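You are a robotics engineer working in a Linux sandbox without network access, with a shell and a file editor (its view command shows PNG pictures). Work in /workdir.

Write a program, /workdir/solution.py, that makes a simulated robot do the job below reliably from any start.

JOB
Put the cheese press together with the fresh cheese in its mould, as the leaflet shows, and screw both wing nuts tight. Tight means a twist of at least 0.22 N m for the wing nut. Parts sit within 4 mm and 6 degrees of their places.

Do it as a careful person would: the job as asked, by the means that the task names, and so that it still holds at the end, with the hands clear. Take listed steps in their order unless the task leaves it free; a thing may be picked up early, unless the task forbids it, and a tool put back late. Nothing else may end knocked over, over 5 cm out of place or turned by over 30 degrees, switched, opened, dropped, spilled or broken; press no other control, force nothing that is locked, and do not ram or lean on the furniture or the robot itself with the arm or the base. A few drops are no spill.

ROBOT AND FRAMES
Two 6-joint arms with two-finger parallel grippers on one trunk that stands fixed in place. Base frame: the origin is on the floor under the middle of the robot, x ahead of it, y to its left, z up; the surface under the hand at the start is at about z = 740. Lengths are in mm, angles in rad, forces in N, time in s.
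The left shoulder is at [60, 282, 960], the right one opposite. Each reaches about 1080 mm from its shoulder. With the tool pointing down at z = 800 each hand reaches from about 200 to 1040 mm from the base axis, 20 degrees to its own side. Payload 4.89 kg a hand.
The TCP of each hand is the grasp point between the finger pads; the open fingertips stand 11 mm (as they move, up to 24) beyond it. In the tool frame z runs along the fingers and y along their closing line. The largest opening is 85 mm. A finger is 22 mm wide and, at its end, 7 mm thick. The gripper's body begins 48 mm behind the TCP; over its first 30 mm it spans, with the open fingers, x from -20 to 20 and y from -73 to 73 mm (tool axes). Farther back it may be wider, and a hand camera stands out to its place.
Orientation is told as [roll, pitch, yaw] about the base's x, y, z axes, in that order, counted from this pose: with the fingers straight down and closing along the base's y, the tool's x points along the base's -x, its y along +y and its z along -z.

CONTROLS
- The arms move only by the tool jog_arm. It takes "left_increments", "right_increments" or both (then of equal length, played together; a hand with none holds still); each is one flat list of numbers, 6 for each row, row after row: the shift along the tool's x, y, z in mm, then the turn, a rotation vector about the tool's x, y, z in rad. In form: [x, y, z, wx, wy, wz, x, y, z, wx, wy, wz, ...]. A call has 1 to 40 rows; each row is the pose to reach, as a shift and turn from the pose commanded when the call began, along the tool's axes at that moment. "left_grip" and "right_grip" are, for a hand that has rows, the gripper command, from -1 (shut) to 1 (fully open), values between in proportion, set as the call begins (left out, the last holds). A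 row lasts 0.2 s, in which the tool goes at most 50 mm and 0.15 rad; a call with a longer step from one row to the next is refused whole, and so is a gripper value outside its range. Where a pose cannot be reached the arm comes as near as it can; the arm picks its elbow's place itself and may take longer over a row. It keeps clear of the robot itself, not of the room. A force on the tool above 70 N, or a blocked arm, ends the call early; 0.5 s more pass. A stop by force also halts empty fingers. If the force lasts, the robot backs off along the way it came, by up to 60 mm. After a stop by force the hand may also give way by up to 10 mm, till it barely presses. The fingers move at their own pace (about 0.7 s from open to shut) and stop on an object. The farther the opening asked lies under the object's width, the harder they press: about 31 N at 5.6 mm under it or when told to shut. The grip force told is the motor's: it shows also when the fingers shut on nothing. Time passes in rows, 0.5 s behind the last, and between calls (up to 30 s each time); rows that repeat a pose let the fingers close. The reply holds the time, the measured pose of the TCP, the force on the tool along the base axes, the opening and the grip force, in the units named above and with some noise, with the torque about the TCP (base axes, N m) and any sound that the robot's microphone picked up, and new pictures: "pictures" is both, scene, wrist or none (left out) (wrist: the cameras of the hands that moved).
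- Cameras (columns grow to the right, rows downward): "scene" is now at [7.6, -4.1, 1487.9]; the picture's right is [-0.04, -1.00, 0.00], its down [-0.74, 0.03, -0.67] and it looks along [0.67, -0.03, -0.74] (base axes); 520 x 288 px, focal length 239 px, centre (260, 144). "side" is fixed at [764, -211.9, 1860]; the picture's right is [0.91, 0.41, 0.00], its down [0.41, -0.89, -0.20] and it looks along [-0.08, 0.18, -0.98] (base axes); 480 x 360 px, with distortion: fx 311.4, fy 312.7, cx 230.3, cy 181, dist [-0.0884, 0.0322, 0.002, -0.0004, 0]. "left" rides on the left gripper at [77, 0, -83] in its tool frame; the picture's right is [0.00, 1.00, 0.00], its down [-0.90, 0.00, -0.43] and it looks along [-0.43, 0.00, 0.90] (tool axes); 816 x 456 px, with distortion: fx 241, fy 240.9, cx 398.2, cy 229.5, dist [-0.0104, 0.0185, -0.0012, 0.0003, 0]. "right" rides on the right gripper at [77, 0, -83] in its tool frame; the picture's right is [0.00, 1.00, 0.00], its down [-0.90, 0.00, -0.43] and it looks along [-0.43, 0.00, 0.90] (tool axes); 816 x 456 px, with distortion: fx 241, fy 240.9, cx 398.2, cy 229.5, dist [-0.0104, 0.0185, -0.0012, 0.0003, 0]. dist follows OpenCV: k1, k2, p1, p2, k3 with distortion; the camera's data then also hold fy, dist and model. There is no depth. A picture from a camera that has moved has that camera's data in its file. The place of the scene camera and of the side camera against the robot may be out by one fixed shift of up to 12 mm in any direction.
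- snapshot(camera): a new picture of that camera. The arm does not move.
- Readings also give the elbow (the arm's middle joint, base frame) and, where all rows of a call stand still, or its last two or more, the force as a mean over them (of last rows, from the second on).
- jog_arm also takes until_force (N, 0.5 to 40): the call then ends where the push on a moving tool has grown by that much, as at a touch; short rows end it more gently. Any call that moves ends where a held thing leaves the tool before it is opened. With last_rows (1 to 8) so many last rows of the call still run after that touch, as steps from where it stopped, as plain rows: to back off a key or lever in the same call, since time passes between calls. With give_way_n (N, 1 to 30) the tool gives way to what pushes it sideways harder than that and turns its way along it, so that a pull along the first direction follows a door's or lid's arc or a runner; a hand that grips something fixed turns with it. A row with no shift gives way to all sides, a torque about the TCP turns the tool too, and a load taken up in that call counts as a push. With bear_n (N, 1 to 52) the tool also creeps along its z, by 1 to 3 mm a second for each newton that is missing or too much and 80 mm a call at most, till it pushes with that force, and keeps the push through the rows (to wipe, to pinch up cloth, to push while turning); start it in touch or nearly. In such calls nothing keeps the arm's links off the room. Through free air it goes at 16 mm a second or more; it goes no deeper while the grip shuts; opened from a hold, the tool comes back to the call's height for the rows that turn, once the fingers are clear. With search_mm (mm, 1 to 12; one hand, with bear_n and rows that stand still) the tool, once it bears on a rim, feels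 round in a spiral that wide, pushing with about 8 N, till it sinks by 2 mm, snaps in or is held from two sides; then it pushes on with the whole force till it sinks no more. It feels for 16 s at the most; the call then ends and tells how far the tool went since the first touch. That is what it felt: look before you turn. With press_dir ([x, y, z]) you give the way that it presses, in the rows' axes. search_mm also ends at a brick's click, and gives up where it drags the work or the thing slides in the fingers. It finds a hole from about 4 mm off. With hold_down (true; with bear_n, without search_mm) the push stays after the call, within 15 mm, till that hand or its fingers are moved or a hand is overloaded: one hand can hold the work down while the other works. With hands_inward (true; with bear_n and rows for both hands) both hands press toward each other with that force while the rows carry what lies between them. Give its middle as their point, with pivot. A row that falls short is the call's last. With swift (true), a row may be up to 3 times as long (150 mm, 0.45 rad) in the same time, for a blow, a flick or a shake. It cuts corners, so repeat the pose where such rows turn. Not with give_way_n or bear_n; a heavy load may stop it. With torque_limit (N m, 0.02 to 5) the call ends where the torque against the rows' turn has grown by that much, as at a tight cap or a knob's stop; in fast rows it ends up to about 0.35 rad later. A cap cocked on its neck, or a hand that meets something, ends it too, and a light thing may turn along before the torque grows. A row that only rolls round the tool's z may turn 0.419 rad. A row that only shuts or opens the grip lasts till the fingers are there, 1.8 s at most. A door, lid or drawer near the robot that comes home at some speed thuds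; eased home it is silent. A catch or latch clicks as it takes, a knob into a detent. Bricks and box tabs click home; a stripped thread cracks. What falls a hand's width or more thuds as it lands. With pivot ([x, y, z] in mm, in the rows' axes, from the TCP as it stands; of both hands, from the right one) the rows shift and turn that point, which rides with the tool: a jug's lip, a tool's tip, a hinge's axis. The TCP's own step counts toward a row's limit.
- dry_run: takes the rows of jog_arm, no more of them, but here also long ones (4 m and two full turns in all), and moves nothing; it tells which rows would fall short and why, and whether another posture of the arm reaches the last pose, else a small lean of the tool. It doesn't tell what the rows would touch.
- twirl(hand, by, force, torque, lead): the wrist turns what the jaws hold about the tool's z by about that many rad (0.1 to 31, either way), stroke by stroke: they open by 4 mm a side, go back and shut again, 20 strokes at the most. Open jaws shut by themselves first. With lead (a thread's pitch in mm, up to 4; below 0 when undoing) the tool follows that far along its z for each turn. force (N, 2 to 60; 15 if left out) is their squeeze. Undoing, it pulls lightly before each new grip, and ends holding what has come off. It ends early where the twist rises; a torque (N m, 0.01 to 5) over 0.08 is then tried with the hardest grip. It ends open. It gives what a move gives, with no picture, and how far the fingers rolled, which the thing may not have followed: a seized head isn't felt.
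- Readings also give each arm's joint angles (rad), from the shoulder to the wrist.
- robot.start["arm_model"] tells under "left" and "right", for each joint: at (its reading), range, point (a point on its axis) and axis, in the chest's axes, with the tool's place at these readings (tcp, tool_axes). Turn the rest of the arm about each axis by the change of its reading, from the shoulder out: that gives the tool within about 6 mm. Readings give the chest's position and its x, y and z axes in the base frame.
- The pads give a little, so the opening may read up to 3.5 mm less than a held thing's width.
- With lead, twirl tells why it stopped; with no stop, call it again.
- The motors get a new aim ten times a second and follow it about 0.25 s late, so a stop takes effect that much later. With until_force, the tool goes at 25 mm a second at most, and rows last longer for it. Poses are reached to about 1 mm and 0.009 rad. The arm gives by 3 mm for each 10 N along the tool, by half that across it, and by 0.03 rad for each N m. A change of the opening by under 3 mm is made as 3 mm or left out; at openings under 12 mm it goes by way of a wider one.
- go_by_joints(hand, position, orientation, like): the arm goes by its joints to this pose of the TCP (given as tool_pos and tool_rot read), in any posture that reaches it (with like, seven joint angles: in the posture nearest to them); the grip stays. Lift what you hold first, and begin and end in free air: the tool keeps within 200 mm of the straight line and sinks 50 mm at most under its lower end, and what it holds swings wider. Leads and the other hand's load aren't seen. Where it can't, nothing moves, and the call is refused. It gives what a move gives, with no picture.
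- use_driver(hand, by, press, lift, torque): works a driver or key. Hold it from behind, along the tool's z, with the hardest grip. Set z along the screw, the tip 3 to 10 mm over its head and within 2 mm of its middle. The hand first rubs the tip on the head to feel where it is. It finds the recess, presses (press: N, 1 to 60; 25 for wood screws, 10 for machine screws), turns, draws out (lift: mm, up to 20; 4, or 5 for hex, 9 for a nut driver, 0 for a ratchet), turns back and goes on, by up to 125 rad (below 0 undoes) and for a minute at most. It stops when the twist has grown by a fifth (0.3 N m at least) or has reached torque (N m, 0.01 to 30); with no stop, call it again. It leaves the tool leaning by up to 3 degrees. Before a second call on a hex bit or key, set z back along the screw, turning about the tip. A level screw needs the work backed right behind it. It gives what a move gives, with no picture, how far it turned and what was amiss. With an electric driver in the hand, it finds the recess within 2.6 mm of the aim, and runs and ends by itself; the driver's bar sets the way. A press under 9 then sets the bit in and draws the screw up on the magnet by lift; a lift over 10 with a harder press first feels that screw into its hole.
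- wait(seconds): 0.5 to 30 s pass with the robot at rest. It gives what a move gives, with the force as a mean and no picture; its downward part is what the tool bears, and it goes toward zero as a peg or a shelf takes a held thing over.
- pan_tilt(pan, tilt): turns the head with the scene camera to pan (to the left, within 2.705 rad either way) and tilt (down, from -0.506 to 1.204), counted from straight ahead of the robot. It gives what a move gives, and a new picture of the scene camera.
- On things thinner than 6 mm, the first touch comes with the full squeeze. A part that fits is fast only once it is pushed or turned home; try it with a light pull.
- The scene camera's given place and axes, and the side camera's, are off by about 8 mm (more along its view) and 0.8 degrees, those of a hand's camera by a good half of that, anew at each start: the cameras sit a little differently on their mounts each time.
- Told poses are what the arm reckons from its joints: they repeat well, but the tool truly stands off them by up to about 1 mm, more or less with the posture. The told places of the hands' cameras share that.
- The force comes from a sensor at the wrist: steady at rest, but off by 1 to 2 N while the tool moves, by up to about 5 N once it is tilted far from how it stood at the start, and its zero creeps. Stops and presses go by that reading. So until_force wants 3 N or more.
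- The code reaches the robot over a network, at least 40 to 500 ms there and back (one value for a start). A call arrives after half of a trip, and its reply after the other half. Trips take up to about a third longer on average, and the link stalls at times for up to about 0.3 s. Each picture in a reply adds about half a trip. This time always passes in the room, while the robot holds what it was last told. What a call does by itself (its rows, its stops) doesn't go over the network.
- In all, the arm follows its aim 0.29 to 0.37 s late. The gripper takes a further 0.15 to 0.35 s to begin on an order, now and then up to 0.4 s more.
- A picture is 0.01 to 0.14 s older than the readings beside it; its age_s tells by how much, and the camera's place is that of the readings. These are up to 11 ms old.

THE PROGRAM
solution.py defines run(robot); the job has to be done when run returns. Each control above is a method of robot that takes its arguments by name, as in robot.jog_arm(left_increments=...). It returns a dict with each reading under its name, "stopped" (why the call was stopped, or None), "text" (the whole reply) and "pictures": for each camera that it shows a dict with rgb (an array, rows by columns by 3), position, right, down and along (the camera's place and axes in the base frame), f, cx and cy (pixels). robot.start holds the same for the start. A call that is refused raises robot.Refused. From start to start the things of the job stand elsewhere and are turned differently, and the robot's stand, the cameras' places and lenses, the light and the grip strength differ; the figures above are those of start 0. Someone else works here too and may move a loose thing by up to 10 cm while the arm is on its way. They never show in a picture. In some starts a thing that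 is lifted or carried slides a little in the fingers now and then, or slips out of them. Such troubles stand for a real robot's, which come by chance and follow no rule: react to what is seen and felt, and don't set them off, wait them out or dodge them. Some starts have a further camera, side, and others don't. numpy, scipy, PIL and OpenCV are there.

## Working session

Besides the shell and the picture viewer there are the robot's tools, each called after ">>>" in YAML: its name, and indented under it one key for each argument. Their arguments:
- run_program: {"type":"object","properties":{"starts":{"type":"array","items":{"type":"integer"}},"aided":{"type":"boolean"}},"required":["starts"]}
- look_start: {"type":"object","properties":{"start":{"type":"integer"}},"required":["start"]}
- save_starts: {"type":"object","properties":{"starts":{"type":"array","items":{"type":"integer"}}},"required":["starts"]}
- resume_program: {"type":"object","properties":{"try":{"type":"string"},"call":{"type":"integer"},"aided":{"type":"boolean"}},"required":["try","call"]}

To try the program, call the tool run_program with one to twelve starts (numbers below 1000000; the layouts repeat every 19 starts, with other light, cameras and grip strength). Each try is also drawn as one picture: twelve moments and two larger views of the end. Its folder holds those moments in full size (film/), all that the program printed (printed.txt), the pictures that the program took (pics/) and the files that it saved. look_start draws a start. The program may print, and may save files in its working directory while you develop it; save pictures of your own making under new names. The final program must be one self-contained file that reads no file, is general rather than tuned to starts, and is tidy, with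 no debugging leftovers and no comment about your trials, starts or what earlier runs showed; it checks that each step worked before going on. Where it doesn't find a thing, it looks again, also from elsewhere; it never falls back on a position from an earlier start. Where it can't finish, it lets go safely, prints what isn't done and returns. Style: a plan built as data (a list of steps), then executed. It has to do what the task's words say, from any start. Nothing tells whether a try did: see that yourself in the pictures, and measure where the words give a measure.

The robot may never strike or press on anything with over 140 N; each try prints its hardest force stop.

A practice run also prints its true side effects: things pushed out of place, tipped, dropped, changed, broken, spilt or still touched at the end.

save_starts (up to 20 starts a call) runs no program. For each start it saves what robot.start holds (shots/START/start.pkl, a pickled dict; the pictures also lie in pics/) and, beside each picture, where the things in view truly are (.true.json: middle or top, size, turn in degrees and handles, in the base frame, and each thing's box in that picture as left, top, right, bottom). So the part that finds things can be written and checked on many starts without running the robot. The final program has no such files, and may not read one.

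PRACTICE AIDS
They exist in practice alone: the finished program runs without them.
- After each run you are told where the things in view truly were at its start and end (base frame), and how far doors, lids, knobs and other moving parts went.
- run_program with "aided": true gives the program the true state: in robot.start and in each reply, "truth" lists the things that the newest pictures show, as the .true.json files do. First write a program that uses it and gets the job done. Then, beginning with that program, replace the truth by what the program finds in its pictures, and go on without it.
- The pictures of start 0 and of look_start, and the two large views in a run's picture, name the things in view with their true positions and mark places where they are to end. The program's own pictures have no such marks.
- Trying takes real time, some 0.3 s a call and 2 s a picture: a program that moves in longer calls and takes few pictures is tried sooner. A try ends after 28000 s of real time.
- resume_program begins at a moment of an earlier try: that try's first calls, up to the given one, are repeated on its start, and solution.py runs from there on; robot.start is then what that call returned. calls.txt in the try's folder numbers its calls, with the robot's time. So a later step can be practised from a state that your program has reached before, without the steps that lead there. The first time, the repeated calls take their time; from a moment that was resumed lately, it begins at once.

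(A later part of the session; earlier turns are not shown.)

>>> run_program:
  starts: [351,352,353,354,355,356,357]

```text
start 351: the program ran to its end; ended at 1572 s after 725 calls; force stops 0; side effects: none; picture: runs/047_start351/film.png
truly, at the start (base frame, mm): cheese press base middle [762.0, -109.0, 858.0], turned -141.0 degrees; whey tray middle [572.0, 121.0, 750.0], turned -127.0 degrees; mould strainer middle [573.0, 275.0, 749.0], turned -172.0 degrees; cheese mould middle [760.0, 312.0, 772.0], turned -38.0 degrees; fresh cheese middle [699.0, 128.0, 771.0], turned 8.0 degrees; press follower middle [810.0, 208.0, 757.0], turned 103.0 degrees; pusher block middle [611.0, -361.0, 763.0], turned -139.0 degrees; press bar middle [547.0, -397.0, 749.0], turned -90.0 degrees; spring spacer middle [599.0, -102.0, 747.0], turned 93.0 degrees; press spring middle [515.0, -112.0, 759.0], turned -155.0 degrees; brass collar middle [649.0, -583.0, 744.0], turned -146.0 degrees; spring spacer middle [538.0, -205.0, 747.0], turned 11.0 degrees; press spring middle [626.0, -303.0, 759.0], turned -117.0 degrees; brass collar middle [618.0, -483.0, 744.0], turned -169.0 degrees; wing nut middle [557.0, -595.0, 749.0], turned 132.0 degrees; wing nut middle [685.0, -337.0, 749.0], turned -171.0 degrees
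truly, at the end (base frame, mm): cheese press base middle [746.0, -105.0, 858.0], turned -146.0 degrees; whey tray middle [745.0, -105.0, 781.0], turned -146.0 degrees; mould strainer middle [744.0, -105.0, 783.0], turned -177.0 degrees; cheese mould middle [744.0, -104.0, 811.0], turned -42.0 degrees; fresh cheese middle [745.0, -104.0, 800.0], turned 2.0 degrees; press follower middle [745.0, -104.0, 838.0], turned 97.0 degrees; pusher block middle [746.0, -105.0, 854.0], turned 175.0 degrees; press bar middle [746.0, -105.0, 885.0], turned -146.0 degrees; spring spacer middle [676.0, -153.0, 901.0], turned 83.0 degrees; press spring middle [814.0, -56.0, 927.0], turned -171.0 degrees; brass collar middle [816.0, -57.0, 950.0], turned -110.0 degrees; spring spacer middle [816.0, -57.0, 901.0], turned -2.0 degrees; press spring middle [674.0, -151.0, 927.0], turned -142.0 degrees; brass collar middle [675.0, -152.0, 950.0], turned 160.0 degrees; wing nut middle [816.0, -58.0, 966.0], turned 176.0 degrees; wing nut middle [676.0, -153.0, 966.0], turned 41.0 degrees
- look the table over
- see that the base stands within reach
- set the whey tray between the pins of the base
- set the strainer into the tray
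- stand the mould in the strainer
- put the cheese into the mould
- lay the follower on the cheese
- set the pusher block over the follower's knob
- slide the bar down both rods
- slide a spacer onto a rod
- slide a spacer onto a rod
- slide a spring onto a rod
- slide a spring onto a rod
- slide a collar onto a rod
- slide a collar onto a rod
- screw a wing nut down a rod
- screw a wing nut down a rod
  trouble: it has slipped out of the fingers
  trouble: the wing nut was not between the fingers (33 mm)
- tighten both wing nuts
- take the hands clear
The press is put together and both wing nuts are tight.

start 352: the program ran to its end; ended at 1768 s after 743 calls; force stops 0; side effects: none; picture: runs/047_start352/film.png
truly, at the start (base frame, mm): cheese press base middle [594.0, -82.0, 858.0], turned 170.0 degrees; whey tray middle [542.0, 90.0, 750.0], turned 176.0 degrees; mould strainer middle [522.0, 276.0, 749.0], turned 165.0 degrees; cheese mould middle [692.0, 321.0, 772.0], turned -47.0 degrees; fresh cheese middle [699.0, 62.0, 761.0], turned 180.0 degrees; press follower middle [816.0, 310.0, 757.0], turned -63.0 degrees; pusher block middle [829.0, -30.0, 763.0], turned -42.0 degrees; press bar middle [512.0, -345.0, 749.0], turned -94.0 degrees; spring spacer middle [573.0, -208.0, 747.0], turned -128.0 degrees; press spring middle [633.0, -409.0, 759.0], turned -124.0 degrees; brass collar middle [636.0, -219.0, 744.0], turned 36.0 degrees; spring spacer middle [627.0, -365.0, 747.0], turned -178.0 degrees; press spring middle [589.0, -446.0, 759.0], turned 137.0 degrees; brass collar middle [604.0, -307.0, 744.0], turned -126.0 degrees; wing nut middle [532.0, -552.0, 749.0], turned -46.0 degrees; wing nut middle [613.0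, -580.0, 749.0], turned 94.0 degrees
truly, at the end (base frame, mm): cheese press base middle [595.0, -82.0, 858.0], turned 170.0 degrees; whey tray middle [595.0, -83.0, 781.0], turned 170.0 degrees; mould strainer middle [595.0, -82.0, 783.0], turned 164.0 degrees; cheese mould middle [595.0, -82.0, 811.0], turned -48.0 degrees; fresh cheese middle [596.0, -82.0, 800.0], turned 166.0 degrees; press follower middle [594.0, -81.0, 838.0], turned -66.0 degrees; pusher block middle [594.0, -82.0, 853.0], turned -16.0 degrees; press bar middle [595.0, -82.0, 885.0], turned 170.0 degrees; spring spacer middle [511.0, -67.0, 901.0], turned -136.0 degrees; press spring middle [510.0, -67.0, 927.0], turned -150.0 degrees; brass collar middle [511.0, -67.0, 950.0], turned 0.0 degrees; spring spacer middle [679.0, -97.0, 901.0], turned 170.0 degrees; press spring middle [677.0, -95.0, 927.0], turned 115.0 degrees; brass collar middle [678.0, -96.0, 950.0], turned -154.0 degrees; wing nut middle [511.0, -68.0, 966.0], turned -127.0 degrees; wing nut middle [678.0, -97.0, 966.0], turned -62.0 degrees
- look the table over
- see that the base stands within reach
- set the whey tray between the pins of the base
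- set the strainer into the tray
- stand the mould in the strainer
- put the cheese into the mould
  trouble: the cheese is no longer where it was seen
- lay the follower on the cheese
- set the pusher block over the follower's knob
- slide the bar down both rods
- slide a spacer onto a rod
- slide a spacer onto a rod
- slide a spring onto a rod
- slide a spring onto a rod
- slide a collar onto a rod
- slide a collar onto a rod
- screw a wing nut down a rod
- screw a wing nut down a rod
- tighten both wing nuts
- take the hands clear
The press is put together and both wing nuts are tight.

start 353: the program ran to its end; ended at 1546 s after 716 calls; force stops 0; side effects: none; picture: runs/047_start353/film.png
truly, at the start (base frame, mm): cheese press base middle [792.0, -2.0, 858.0], turned -73.0 degrees; whey tray middle [570.0, 204.0, 750.0], turned -171.0 degrees; mould strainer middle [860.0, 214.0, 749.0], turned -67.0 degrees; cheese mould middle [582.0, 373.0, 772.0], turned 113.0 degrees; fresh cheese middle [893.0, 337.0, 761.0], turned 137.0 degrees; press follower middle [765.0, 334.0, 757.0], turned -100.0 degrees; pusher block middle [595.0, 2.0, 763.0], turned -95.0 degrees; press bar middle [581.0, -415.0, 749.0], turned -84.0 degrees; spring spacer middle [539.0, -36.0, 747.0], turned -42.0 degrees; press spring middle [661.0, -242.0, 759.0], turned -8.0 degrees; brass collar middle [628.0, -164.0, 744.0], turned 101.0 degrees; spring spacer middle [574.0, -131.0, 747.0], turned -153.0 degrees; press spring middle [644.0, -72.0, 759.0], turned -79.0 degrees; brass collar middle [550.0, -223.0, 744.0], turned 124.0 degrees; wing nut middle [674.0, -500.0, 749.0], turned 37.0 degrees; wing nut middle [690.0, -329.0, 749.0], turned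 -50.0 degrees
truly, at the end (base frame, mm): cheese press base middle [793.0, 0.0, 858.0], turned -72.0 degrees; whey tray middle [794.0, -1.0, 781.0], turned -162.0 degrees; mould strainer middle [796.0, -1.0, 783.0], turned -55.0 degrees; cheese mould middle [796.0, -1.0, 811.0], turned 114.0 degrees; fresh cheese middle [794.0, -1.0, 800.0], turned 101.0 degrees; press follower middle [796.0, -1.0, 838.0], turned -104.0 degrees; pusher block middle [795.0, 0.0, 854.0], turned -96.0 degrees; press bar middle [793.0, 0.0, 886.0], turned -72.0 degrees; spring spacer middle [767.0, 81.0, 901.0], turned -54.0 degrees; press spring middle [767.0, 82.0, 927.0], turned -27.0 degrees; brass collar middle [818.0, -81.0, 950.0], turned 83.0 degrees; spring spacer middle [819.0, -81.0, 901.0], turned -154.0 degrees; press spring middle [818.0, -81.0, 927.0], turned -98.0 degrees; brass collar middle [767.0, 80.0, 950.0], turned 92.0 degrees; wing nut middle [767.0, 81.0, 966.0], turned -29.0 degrees; wing nut middle [819.0, -81.0, 966.0], turned -73.0 degrees
- look the table over
- see that the base stands within reach
- set the whey tray between the pins of the base
- set the strainer into the tray
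- stand the mould in the strainer
- put the cheese into the mould
- lay the follower on the cheese
- set the pusher block over the follower's knob
- slide the bar down both rods
- slide a spacer onto a rod
- slide a spacer onto a rod
- slide a spring onto a rod
- slide a spring onto a rod
- slide a collar onto a rod
- slide a collar onto a rod
- screw a wing nut down a rod
- screw a wing nut down a rod
- tighten both wing nuts
- take the hands clear
The press is put together and both wing nuts are tight.

start 354: the program ran to its end; ended at 1642 s after 715 calls; force stops 0; side effects: none; picture: runs/047_start354/film.png
truly, at the start (base frame, mm): cheese press base middle [761.0, -50.0, 858.0], turned 180.0 degrees; whey tray middle [550.0, 198.0, 750.0], turned 2.0 degrees; mould strainer middle [480.0, 383.0, 749.0], turned -115.0 degrees; cheese mould middle [601.0, 378.0, 772.0], turned -64.0 degrees; fresh cheese middle [807.0, 129.0, 761.0], turned 103.0 degrees; press follower middle [822.0, 376.0, 757.0], turned -49.0 degrees; pusher block middle [644.0, -426.0, 763.0], turned 127.0 degrees; press bar middle [496.0, -295.0, 749.0], turned -91.0 degrees; spring spacer middle [620.0, -253.0, 747.0], turned 106.0 degrees; press spring middle [579.0, -114.0, 759.0], turned -19.0 degrees; brass collar middle [511.0, -95.0, 744.0], turned 126.0 degrees; spring spacer middle [601.0, -184.0, 747.0], turned -29.0 degrees; press spring middle [464.0, -89.0, 759.0], turned 153.0 degrees; brass collar middle [517.0, -502.0, 744.0], turned 76.0 degrees; wing nut middle [434.0, -409.0, 749.0], turned -120.0 degrees; wing nut middle [583.0, -53.0, 749.0], turned -65.0 degrees
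truly, at the end (base frame, mm): cheese press base middle [724.0, -41.0, 858.0], turned -178.0 degrees; whey tray middle [724.0, -41.0, 781.0], turned 2.0 degrees; mould strainer middle [723.0, -40.0, 783.0], turned -116.0 degrees; cheese mould middle [724.0, -39.0, 811.0], turned -64.0 degrees; fresh cheese middle [723.0, -41.0, 800.0], turned 99.0 degrees; press follower middle [723.0, -39.0, 838.0], turned -50.0 degrees; pusher block middle [723.0, -40.0, 854.0], turned 124.0 degrees; press bar middle [723.0, -41.0, 886.0], turned -179.0 degrees; spring spacer middle [809.0, -38.0, 901.0], turned 101.0 degrees; press spring middle [637.0, -43.0, 928.0], turned -18.0 degrees; brass collar middle [639.0, -44.0, 950.0], turned 124.0 degrees; spring spacer middle [638.0, -43.0, 902.0], turned -26.0 degrees; press spring middle [808.0, -39.0, 927.0], turned 144.0 degrees; brass collar middle [808.0, -38.0, 950.0], turned 124.0 degrees; wing nut middle [809.0, -38.0, 966.0], turned -30.0 degrees; wing nut middle [639.0, -43.0, 966.0], turned 152.0 degrees
- look the table over
- see that the base stands within reach
- set the whey tray between the pins of the base
- set the strainer into the tray
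- stand the mould in the strainer
- put the cheese into the mould
- lay the follower on the cheese
- set the pusher block over the follower's knob
- slide the bar down both rods
- slide a spacer onto a rod
- slide a spacer onto a rod
- slide a spring onto a rod
- slide a spring onto a rod
  trouble: the spring is no longer where it was seen
- slide a collar onto a rod
- slide a collar onto a rod
- screw a wing nut down a rod
- screw a wing nut down a rod
- tighten both wing nuts
- take the hands clear
The press is put together and both wing nuts are tight.

start 355: the program ran to its end; ended at 1686 s after 732 calls; force stops 0; side effects: none; picture: runs/047_start355/film.png
truly, at the start (base frame, mm): cheese press base middle [586.0, 59.0, 858.0], turned 22.0 degrees; whey tray middle [547.0, 250.0, 750.0], turned -89.0 degrees; mould strainer middle [505.0, 434.0, 749.0], turned 34.0 degrees; cheese mould middle [623.0, 401.0, 772.0], turned -93.0 degrees; fresh cheese middle [812.0, 285.0, 768.0], turned -77.0 degrees; press follower middle [754.0, 387.0, 757.0], turned -86.0 degrees; pusher block middle [617.0, -92.0, 763.0], turned 175.0 degrees; press bar middle [470.0, -201.0, 749.0], turned -91.0 degrees; spring spacer middle [590.0, -426.0, 747.0], turned -14.0 degrees; press spring middle [837.0, -48.0, 759.0], turned -67.0 degrees; brass collar middle [560.0, -88.0, 744.0], turned -154.0 degrees; spring spacer middle [646.0, -261.0, 747.0], turned 29.0 degrees; press spring middle [537.0, -265.0, 759.0], turned 136.0 degrees; brass collar middle [628.0, -165.0, 744.0], turned 109.0 degrees; wing nut middle [529.0, -325.0, 749.0], turned 21.0 degrees; wing nut middle [491.0, -464.0, 749.0], turned 61.0 degrees
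truly, at the end (base frame, mm): cheese press base middle [583.0, 61.0, 858.0], turned 24.0 degrees; whey tray middle [583.0, 62.0, 781.0], turned -66.0 degrees; mould strainer middle [583.0, 61.0, 783.0], turned 32.0 degrees; cheese mould middle [582.0, 61.0, 811.0], turned -92.0 degrees; fresh cheese middle [584.0, 61.0, 800.0], turned -117.0 degrees; press follower middle [583.0, 60.0, 838.0], turned -90.0 degrees; pusher block middle [584.0, 60.0, 853.0], turned 175.0 degrees; press bar middle [584.0, 61.0, 885.0], turned -157.0 degrees; spring spacer middle [662.0, 95.0, 901.0], turned -10.0 degrees; press spring middle [661.0, 97.0, 927.0], turned -87.0 degrees; brass collar middle [506.0, 27.0, 950.0], turned -178.0 degrees; spring spacer middle [506.0, 27.0, 901.0], turned 28.0 degrees; press spring middle [507.0, 26.0, 927.0], turned 128.0 degrees; brass collar middle [662.0, 96.0, 950.0], turned 83.0 degrees; wing nut middle [506.0, 27.0, 966.0], turned -117.0 degrees; wing nut middle [661.0, 95.0, 966.0], turned -138.0 degrees
- look the table over
- see that the base stands within reach
- set the whey tray between the pins of the base
- set the strainer into the tray
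- stand the mould in the strainer
- put the cheese into the mould
- lay the follower on the cheese
- set the pusher block over the follower's knob
- slide the bar down both rods
- slide a spacer onto a rod
- slide a spacer onto a rod
- slide a spring onto a rod
- slide a spring onto a rod
- slide a collar onto a rod
- slide a collar onto a rod
- screw a wing nut down a rod
- screw a wing nut down a rod
- tighten both wing nuts
- take the hands clear
The press is put together and both wing nuts are tight.

start 356: the program ran to its end; ended at 1486 s after 723 calls; force stops 0; side effects: none; picture: runs/047_start356/film.png
truly, at the start (base frame, mm): cheese press base middle [658.0, 27.0, 858.0], turned -87.0 degrees; whey tray middle [501.0, -17.0, 750.0], turned 95.0 degrees; mould strainer middle [503.0, 402.0, 749.0], turned -1.0 degrees; cheese mould middle [648.0, 388.0, 772.0], turned -84.0 degrees; fresh cheese middle [820.0, 294.0, 761.0], turned -142.0 degrees; press follower middle [755.0, 424.0, 757.0], turned -142.0 degrees; pusher block middle [506.0, 149.0, 763.0], turned 38.0 degrees; press bar middle [504.0, -204.0, 749.0], turned -92.0 degrees; spring spacer middle [592.0, -214.0, 747.0], turned -142.0 degrees; press spring middle [655.0, -122.0, 759.0], turned -46.0 degrees; brass collar middle [660.0, -293.0, 744.0], turned 78.0 degrees; spring spacer middle [773.0, -48.0, 747.0], turned 111.0 degrees; press spring middle [551.0, -406.0, 759.0], turned 30.0 degrees; brass collar middle [441.0, -213.0, 744.0], turned 74.0 degrees; wing nut middle [516.0, -466.0, 749.0], turned 84.0 degrees; wing nut middle [607.0, -377.0, 749.0], turned -95.0 degrees
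truly, at the end (base frame, mm): cheese press base middle [655.0, 27.0, 858.0], turned -86.0 degrees; whey tray middle [655.0, 27.0, 781.0], turned 94.0 degrees; mould strainer middle [654.0, 28.0, 783.0], turned -2.0 degrees; cheese mould middle [654.0, 28.0, 811.0], turned -85.0 degrees; fresh cheese middle [654.0, 27.0, 800.0], turned -146.0 degrees; press follower middle [653.0, 29.0, 838.0], turned -145.0 degrees; pusher block middle [653.0, 30.0, 854.0], turned 35.0 degrees; press bar middle [655.0, 27.0, 885.0], turned -87.0 degrees; spring spacer middle [650.0, 112.0, 901.0], turned -145.0 degrees; press spring middle [659.0, -56.0, 927.0], turned -62.0 degrees; brass collar middle [660.0, -57.0, 950.0], turned 56.0 degrees; spring spacer middle [660.0, -58.0, 901.0], turned 102.0 degrees; press spring middle [650.0, 113.0, 927.0], turned -137.0 degrees; brass collar middle [649.0, 111.0, 950.0], turned 53.0 degrees; wing nut middle [649.0, 112.0, 966.0], turned -32.0 degrees; wing nut middle [660.0, -58.0, 966.0], turned -98.0 degrees
- look the table over
- see that the base stands within reach
- set the whey tray between the pins of the base
- set the strainer into the tray
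- stand the mould in the strainer
- put the cheese into the mould
- lay the follower on the cheese
- set the pusher block over the follower's knob
- slide the bar down both rods
- slide a spacer onto a rod
- slide a spacer onto a rod
- slide a spring onto a rod
- slide a spring onto a rod
- slide a collar onto a rod
- slide a collar onto a rod
- screw a wing nut down a rod
- screw a wing nut down a rod
  trouble: it has slipped out of the fingers
- tighten both wing nuts
- take the hands clear
The press is put together and both wing nuts are tight.

start 357: the program ran to its end; ended at 1523 s after 733 calls; force stops 0; side effects: none; picture: runs/047_start357/film.png
truly, at the start (base frame, mm): cheese press base middle [678.0, 16.0, 858.0], turned -178.0 degrees; whey tray middle [540.0, 266.0, 750.0], turned 90.0 degrees; mould strainer middle [661.0, 375.0, 749.0], turned -104.0 degrees; cheese mould middle [518.0, 451.0, 772.0], turned -57.0 degrees; fresh cheese middle [797.0, 286.0, 761.0], turned 173.0 degrees; press follower middle [812.0, 161.0, 757.0], turned -155.0 degrees; pusher block middle [638.0, -133.0, 763.0], turned 166.0 degrees; press bar middle [488.0, -185.0, 749.0], turned 87.0 degrees; spring spacer middle [606.0, 164.0, 747.0], turned 22.0 degrees; press spring middle [540.0, -246.0, 759.0], turned -131.0 degrees; brass collar middle [517.0, -9.0, 744.0], turned -10.0 degrees; spring spacer middle [646.0, -258.0, 747.0], turned -104.0 degrees; press spring middle [625.0, -213.0, 759.0], turned -22.0 degrees; brass collar middle [489.0, -337.0, 744.0], turned -67.0 degrees; wing nut middle [565.0, -417.0, 749.0], turned 4.0 degrees; wing nut middle [558.0, -164.0, 749.0], turned 77.0 degrees
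truly, at the end (base frame, mm): cheese press base middle [676.0, 16.0, 858.0], turned -177.0 degrees; whey tray middle [676.0, 15.0, 781.0], turned 92.0 degrees; mould strainer middle [676.0, 14.0, 783.0], turned -102.0 degrees; cheese mould middle [675.0, 15.0, 811.0], turned -58.0 degrees; fresh cheese middle [675.0, 16.0, 800.0], turned 167.0 degrees; press follower middle [675.0, 16.0, 838.0], turned -158.0 degrees; pusher block middle [676.0, 16.0, 854.0], turned 164.0 degrees; press bar middle [677.0, 16.0, 886.0], turned -178.0 degrees; spring spacer middle [592.0, 12.0, 902.0], turned -12.0 degrees; press spring middle [763.0, 21.0, 927.0], turned -142.0 degrees; brass collar middle [591.0, 12.0, 950.0], turned -34.0 degrees; spring spacer middle [762.0, 19.0, 901.0], turned -101.0 degrees; press spring middle [592.0, 11.0, 928.0], turned -44.0 degrees; brass collar middle [762.0, 20.0, 950.0], turned -145.0 degrees; wing nut middle [761.0, 20.0, 966.0], turned -42.0 degrees; wing nut middle [591.0, 12.0, 966.0], turned -41.0 degrees
- look the table over
- see that the base stands within reach
- set the whey tray between the pins of the base
- set the strainer into the tray
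- stand the mould in the strainer
- put the cheese into the mould
- lay the follower on the cheese
- set the pusher block over the follower's knob
- slide the bar down both rods
- slide a spacer onto a rod
  trouble: the spacer is no longer where it was seen
- slide a spacer onto a rod
- slide a spring onto a rod
- slide a spring onto a rod
- slide a collar onto a rod
- slide a collar onto a rod
- screw a wing nut down a rod
  trouble: it has slipped out of the fingers
- screw a wing nut down a rod
- tighten both wing nuts
- take the hands clear
The press is put together and both wing nuts are tight.
```

```bash
cd /workdir; md5sum solution.py; ls runs | tail -8; ls dev; ls runs/047_start351
```

```text
7dd57f1715c81d9c9896e620619bba44  solution.py
046_start350
047_start351
047_start352
047_start353
047_start354
047_start355
047_start356
047_start357
L.py
R.py
ba.py
c1.py
c2.py
c3.py
cal0.pkl
cals.pkl
camu.py
col1.py
d1.py
d2.py
d3.py
d4.py
e1.py
e10.py
e11.py
e2.py
e3.py
e4.py
e5.py
e6.py
e7.py
e8.py
e9.py
ed.py
f1.py
f2.py
fake.py
hook.py
lg
lib0.py
lib1.py
m1.py
m2.py
m3.py
mk.sh
mont.py
p1.py
p2.py
plot.py
s1.py
s10.py
s11.py
s12.py
s13.py
s14.py
s15.py
s16.py
s17.py
s18.py
s19.py
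s2.py
s20.py
s21.py
s22.py
s23.py
s24.py
s25.py
s26.py
s27.py
s28.py
s29.py
s3.py
s4.py
s5.py
s6.py
s7.py
s8.py
s9.py
selfmap.pkl
t1.py
t2.py
t3.py
tables.pkl
tr.py
v1.py
world19.pkl
world20.pkl
world21.pkl
world23.pkl
world24.pkl
world25.pkl
world26.pkl
world28.pkl
world32.pkl
world33.pkl
world36.pkl
x1.py
x2.py
x3.py
x4.py
x5.py
x6.py
x7.py
x8.py
x9.py
calls.txt
film
film.png
pics
printed.txt
solution.py
```

View /workdir/runs/047_start351/film.png

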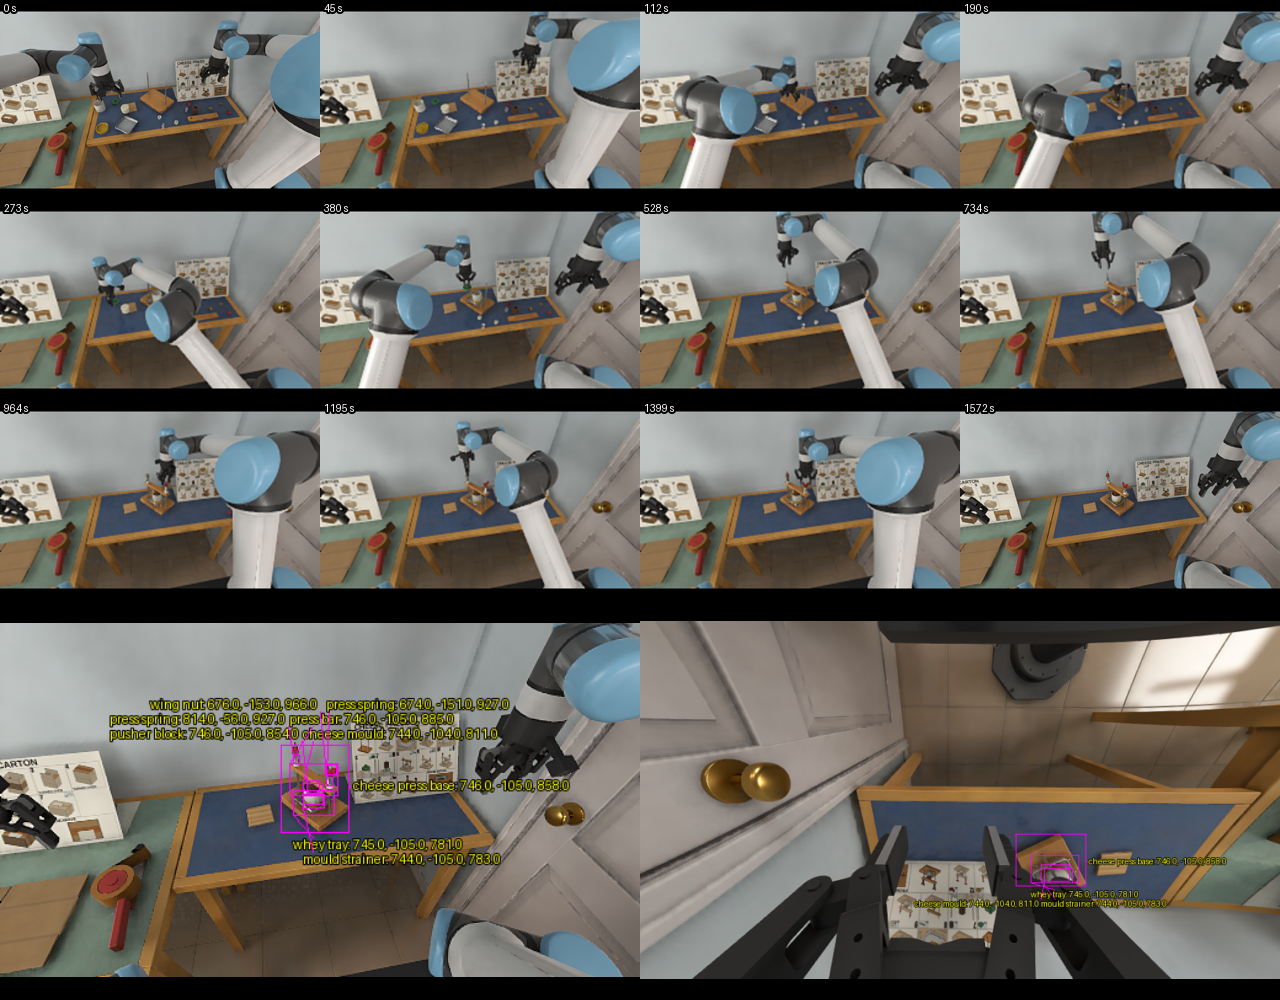

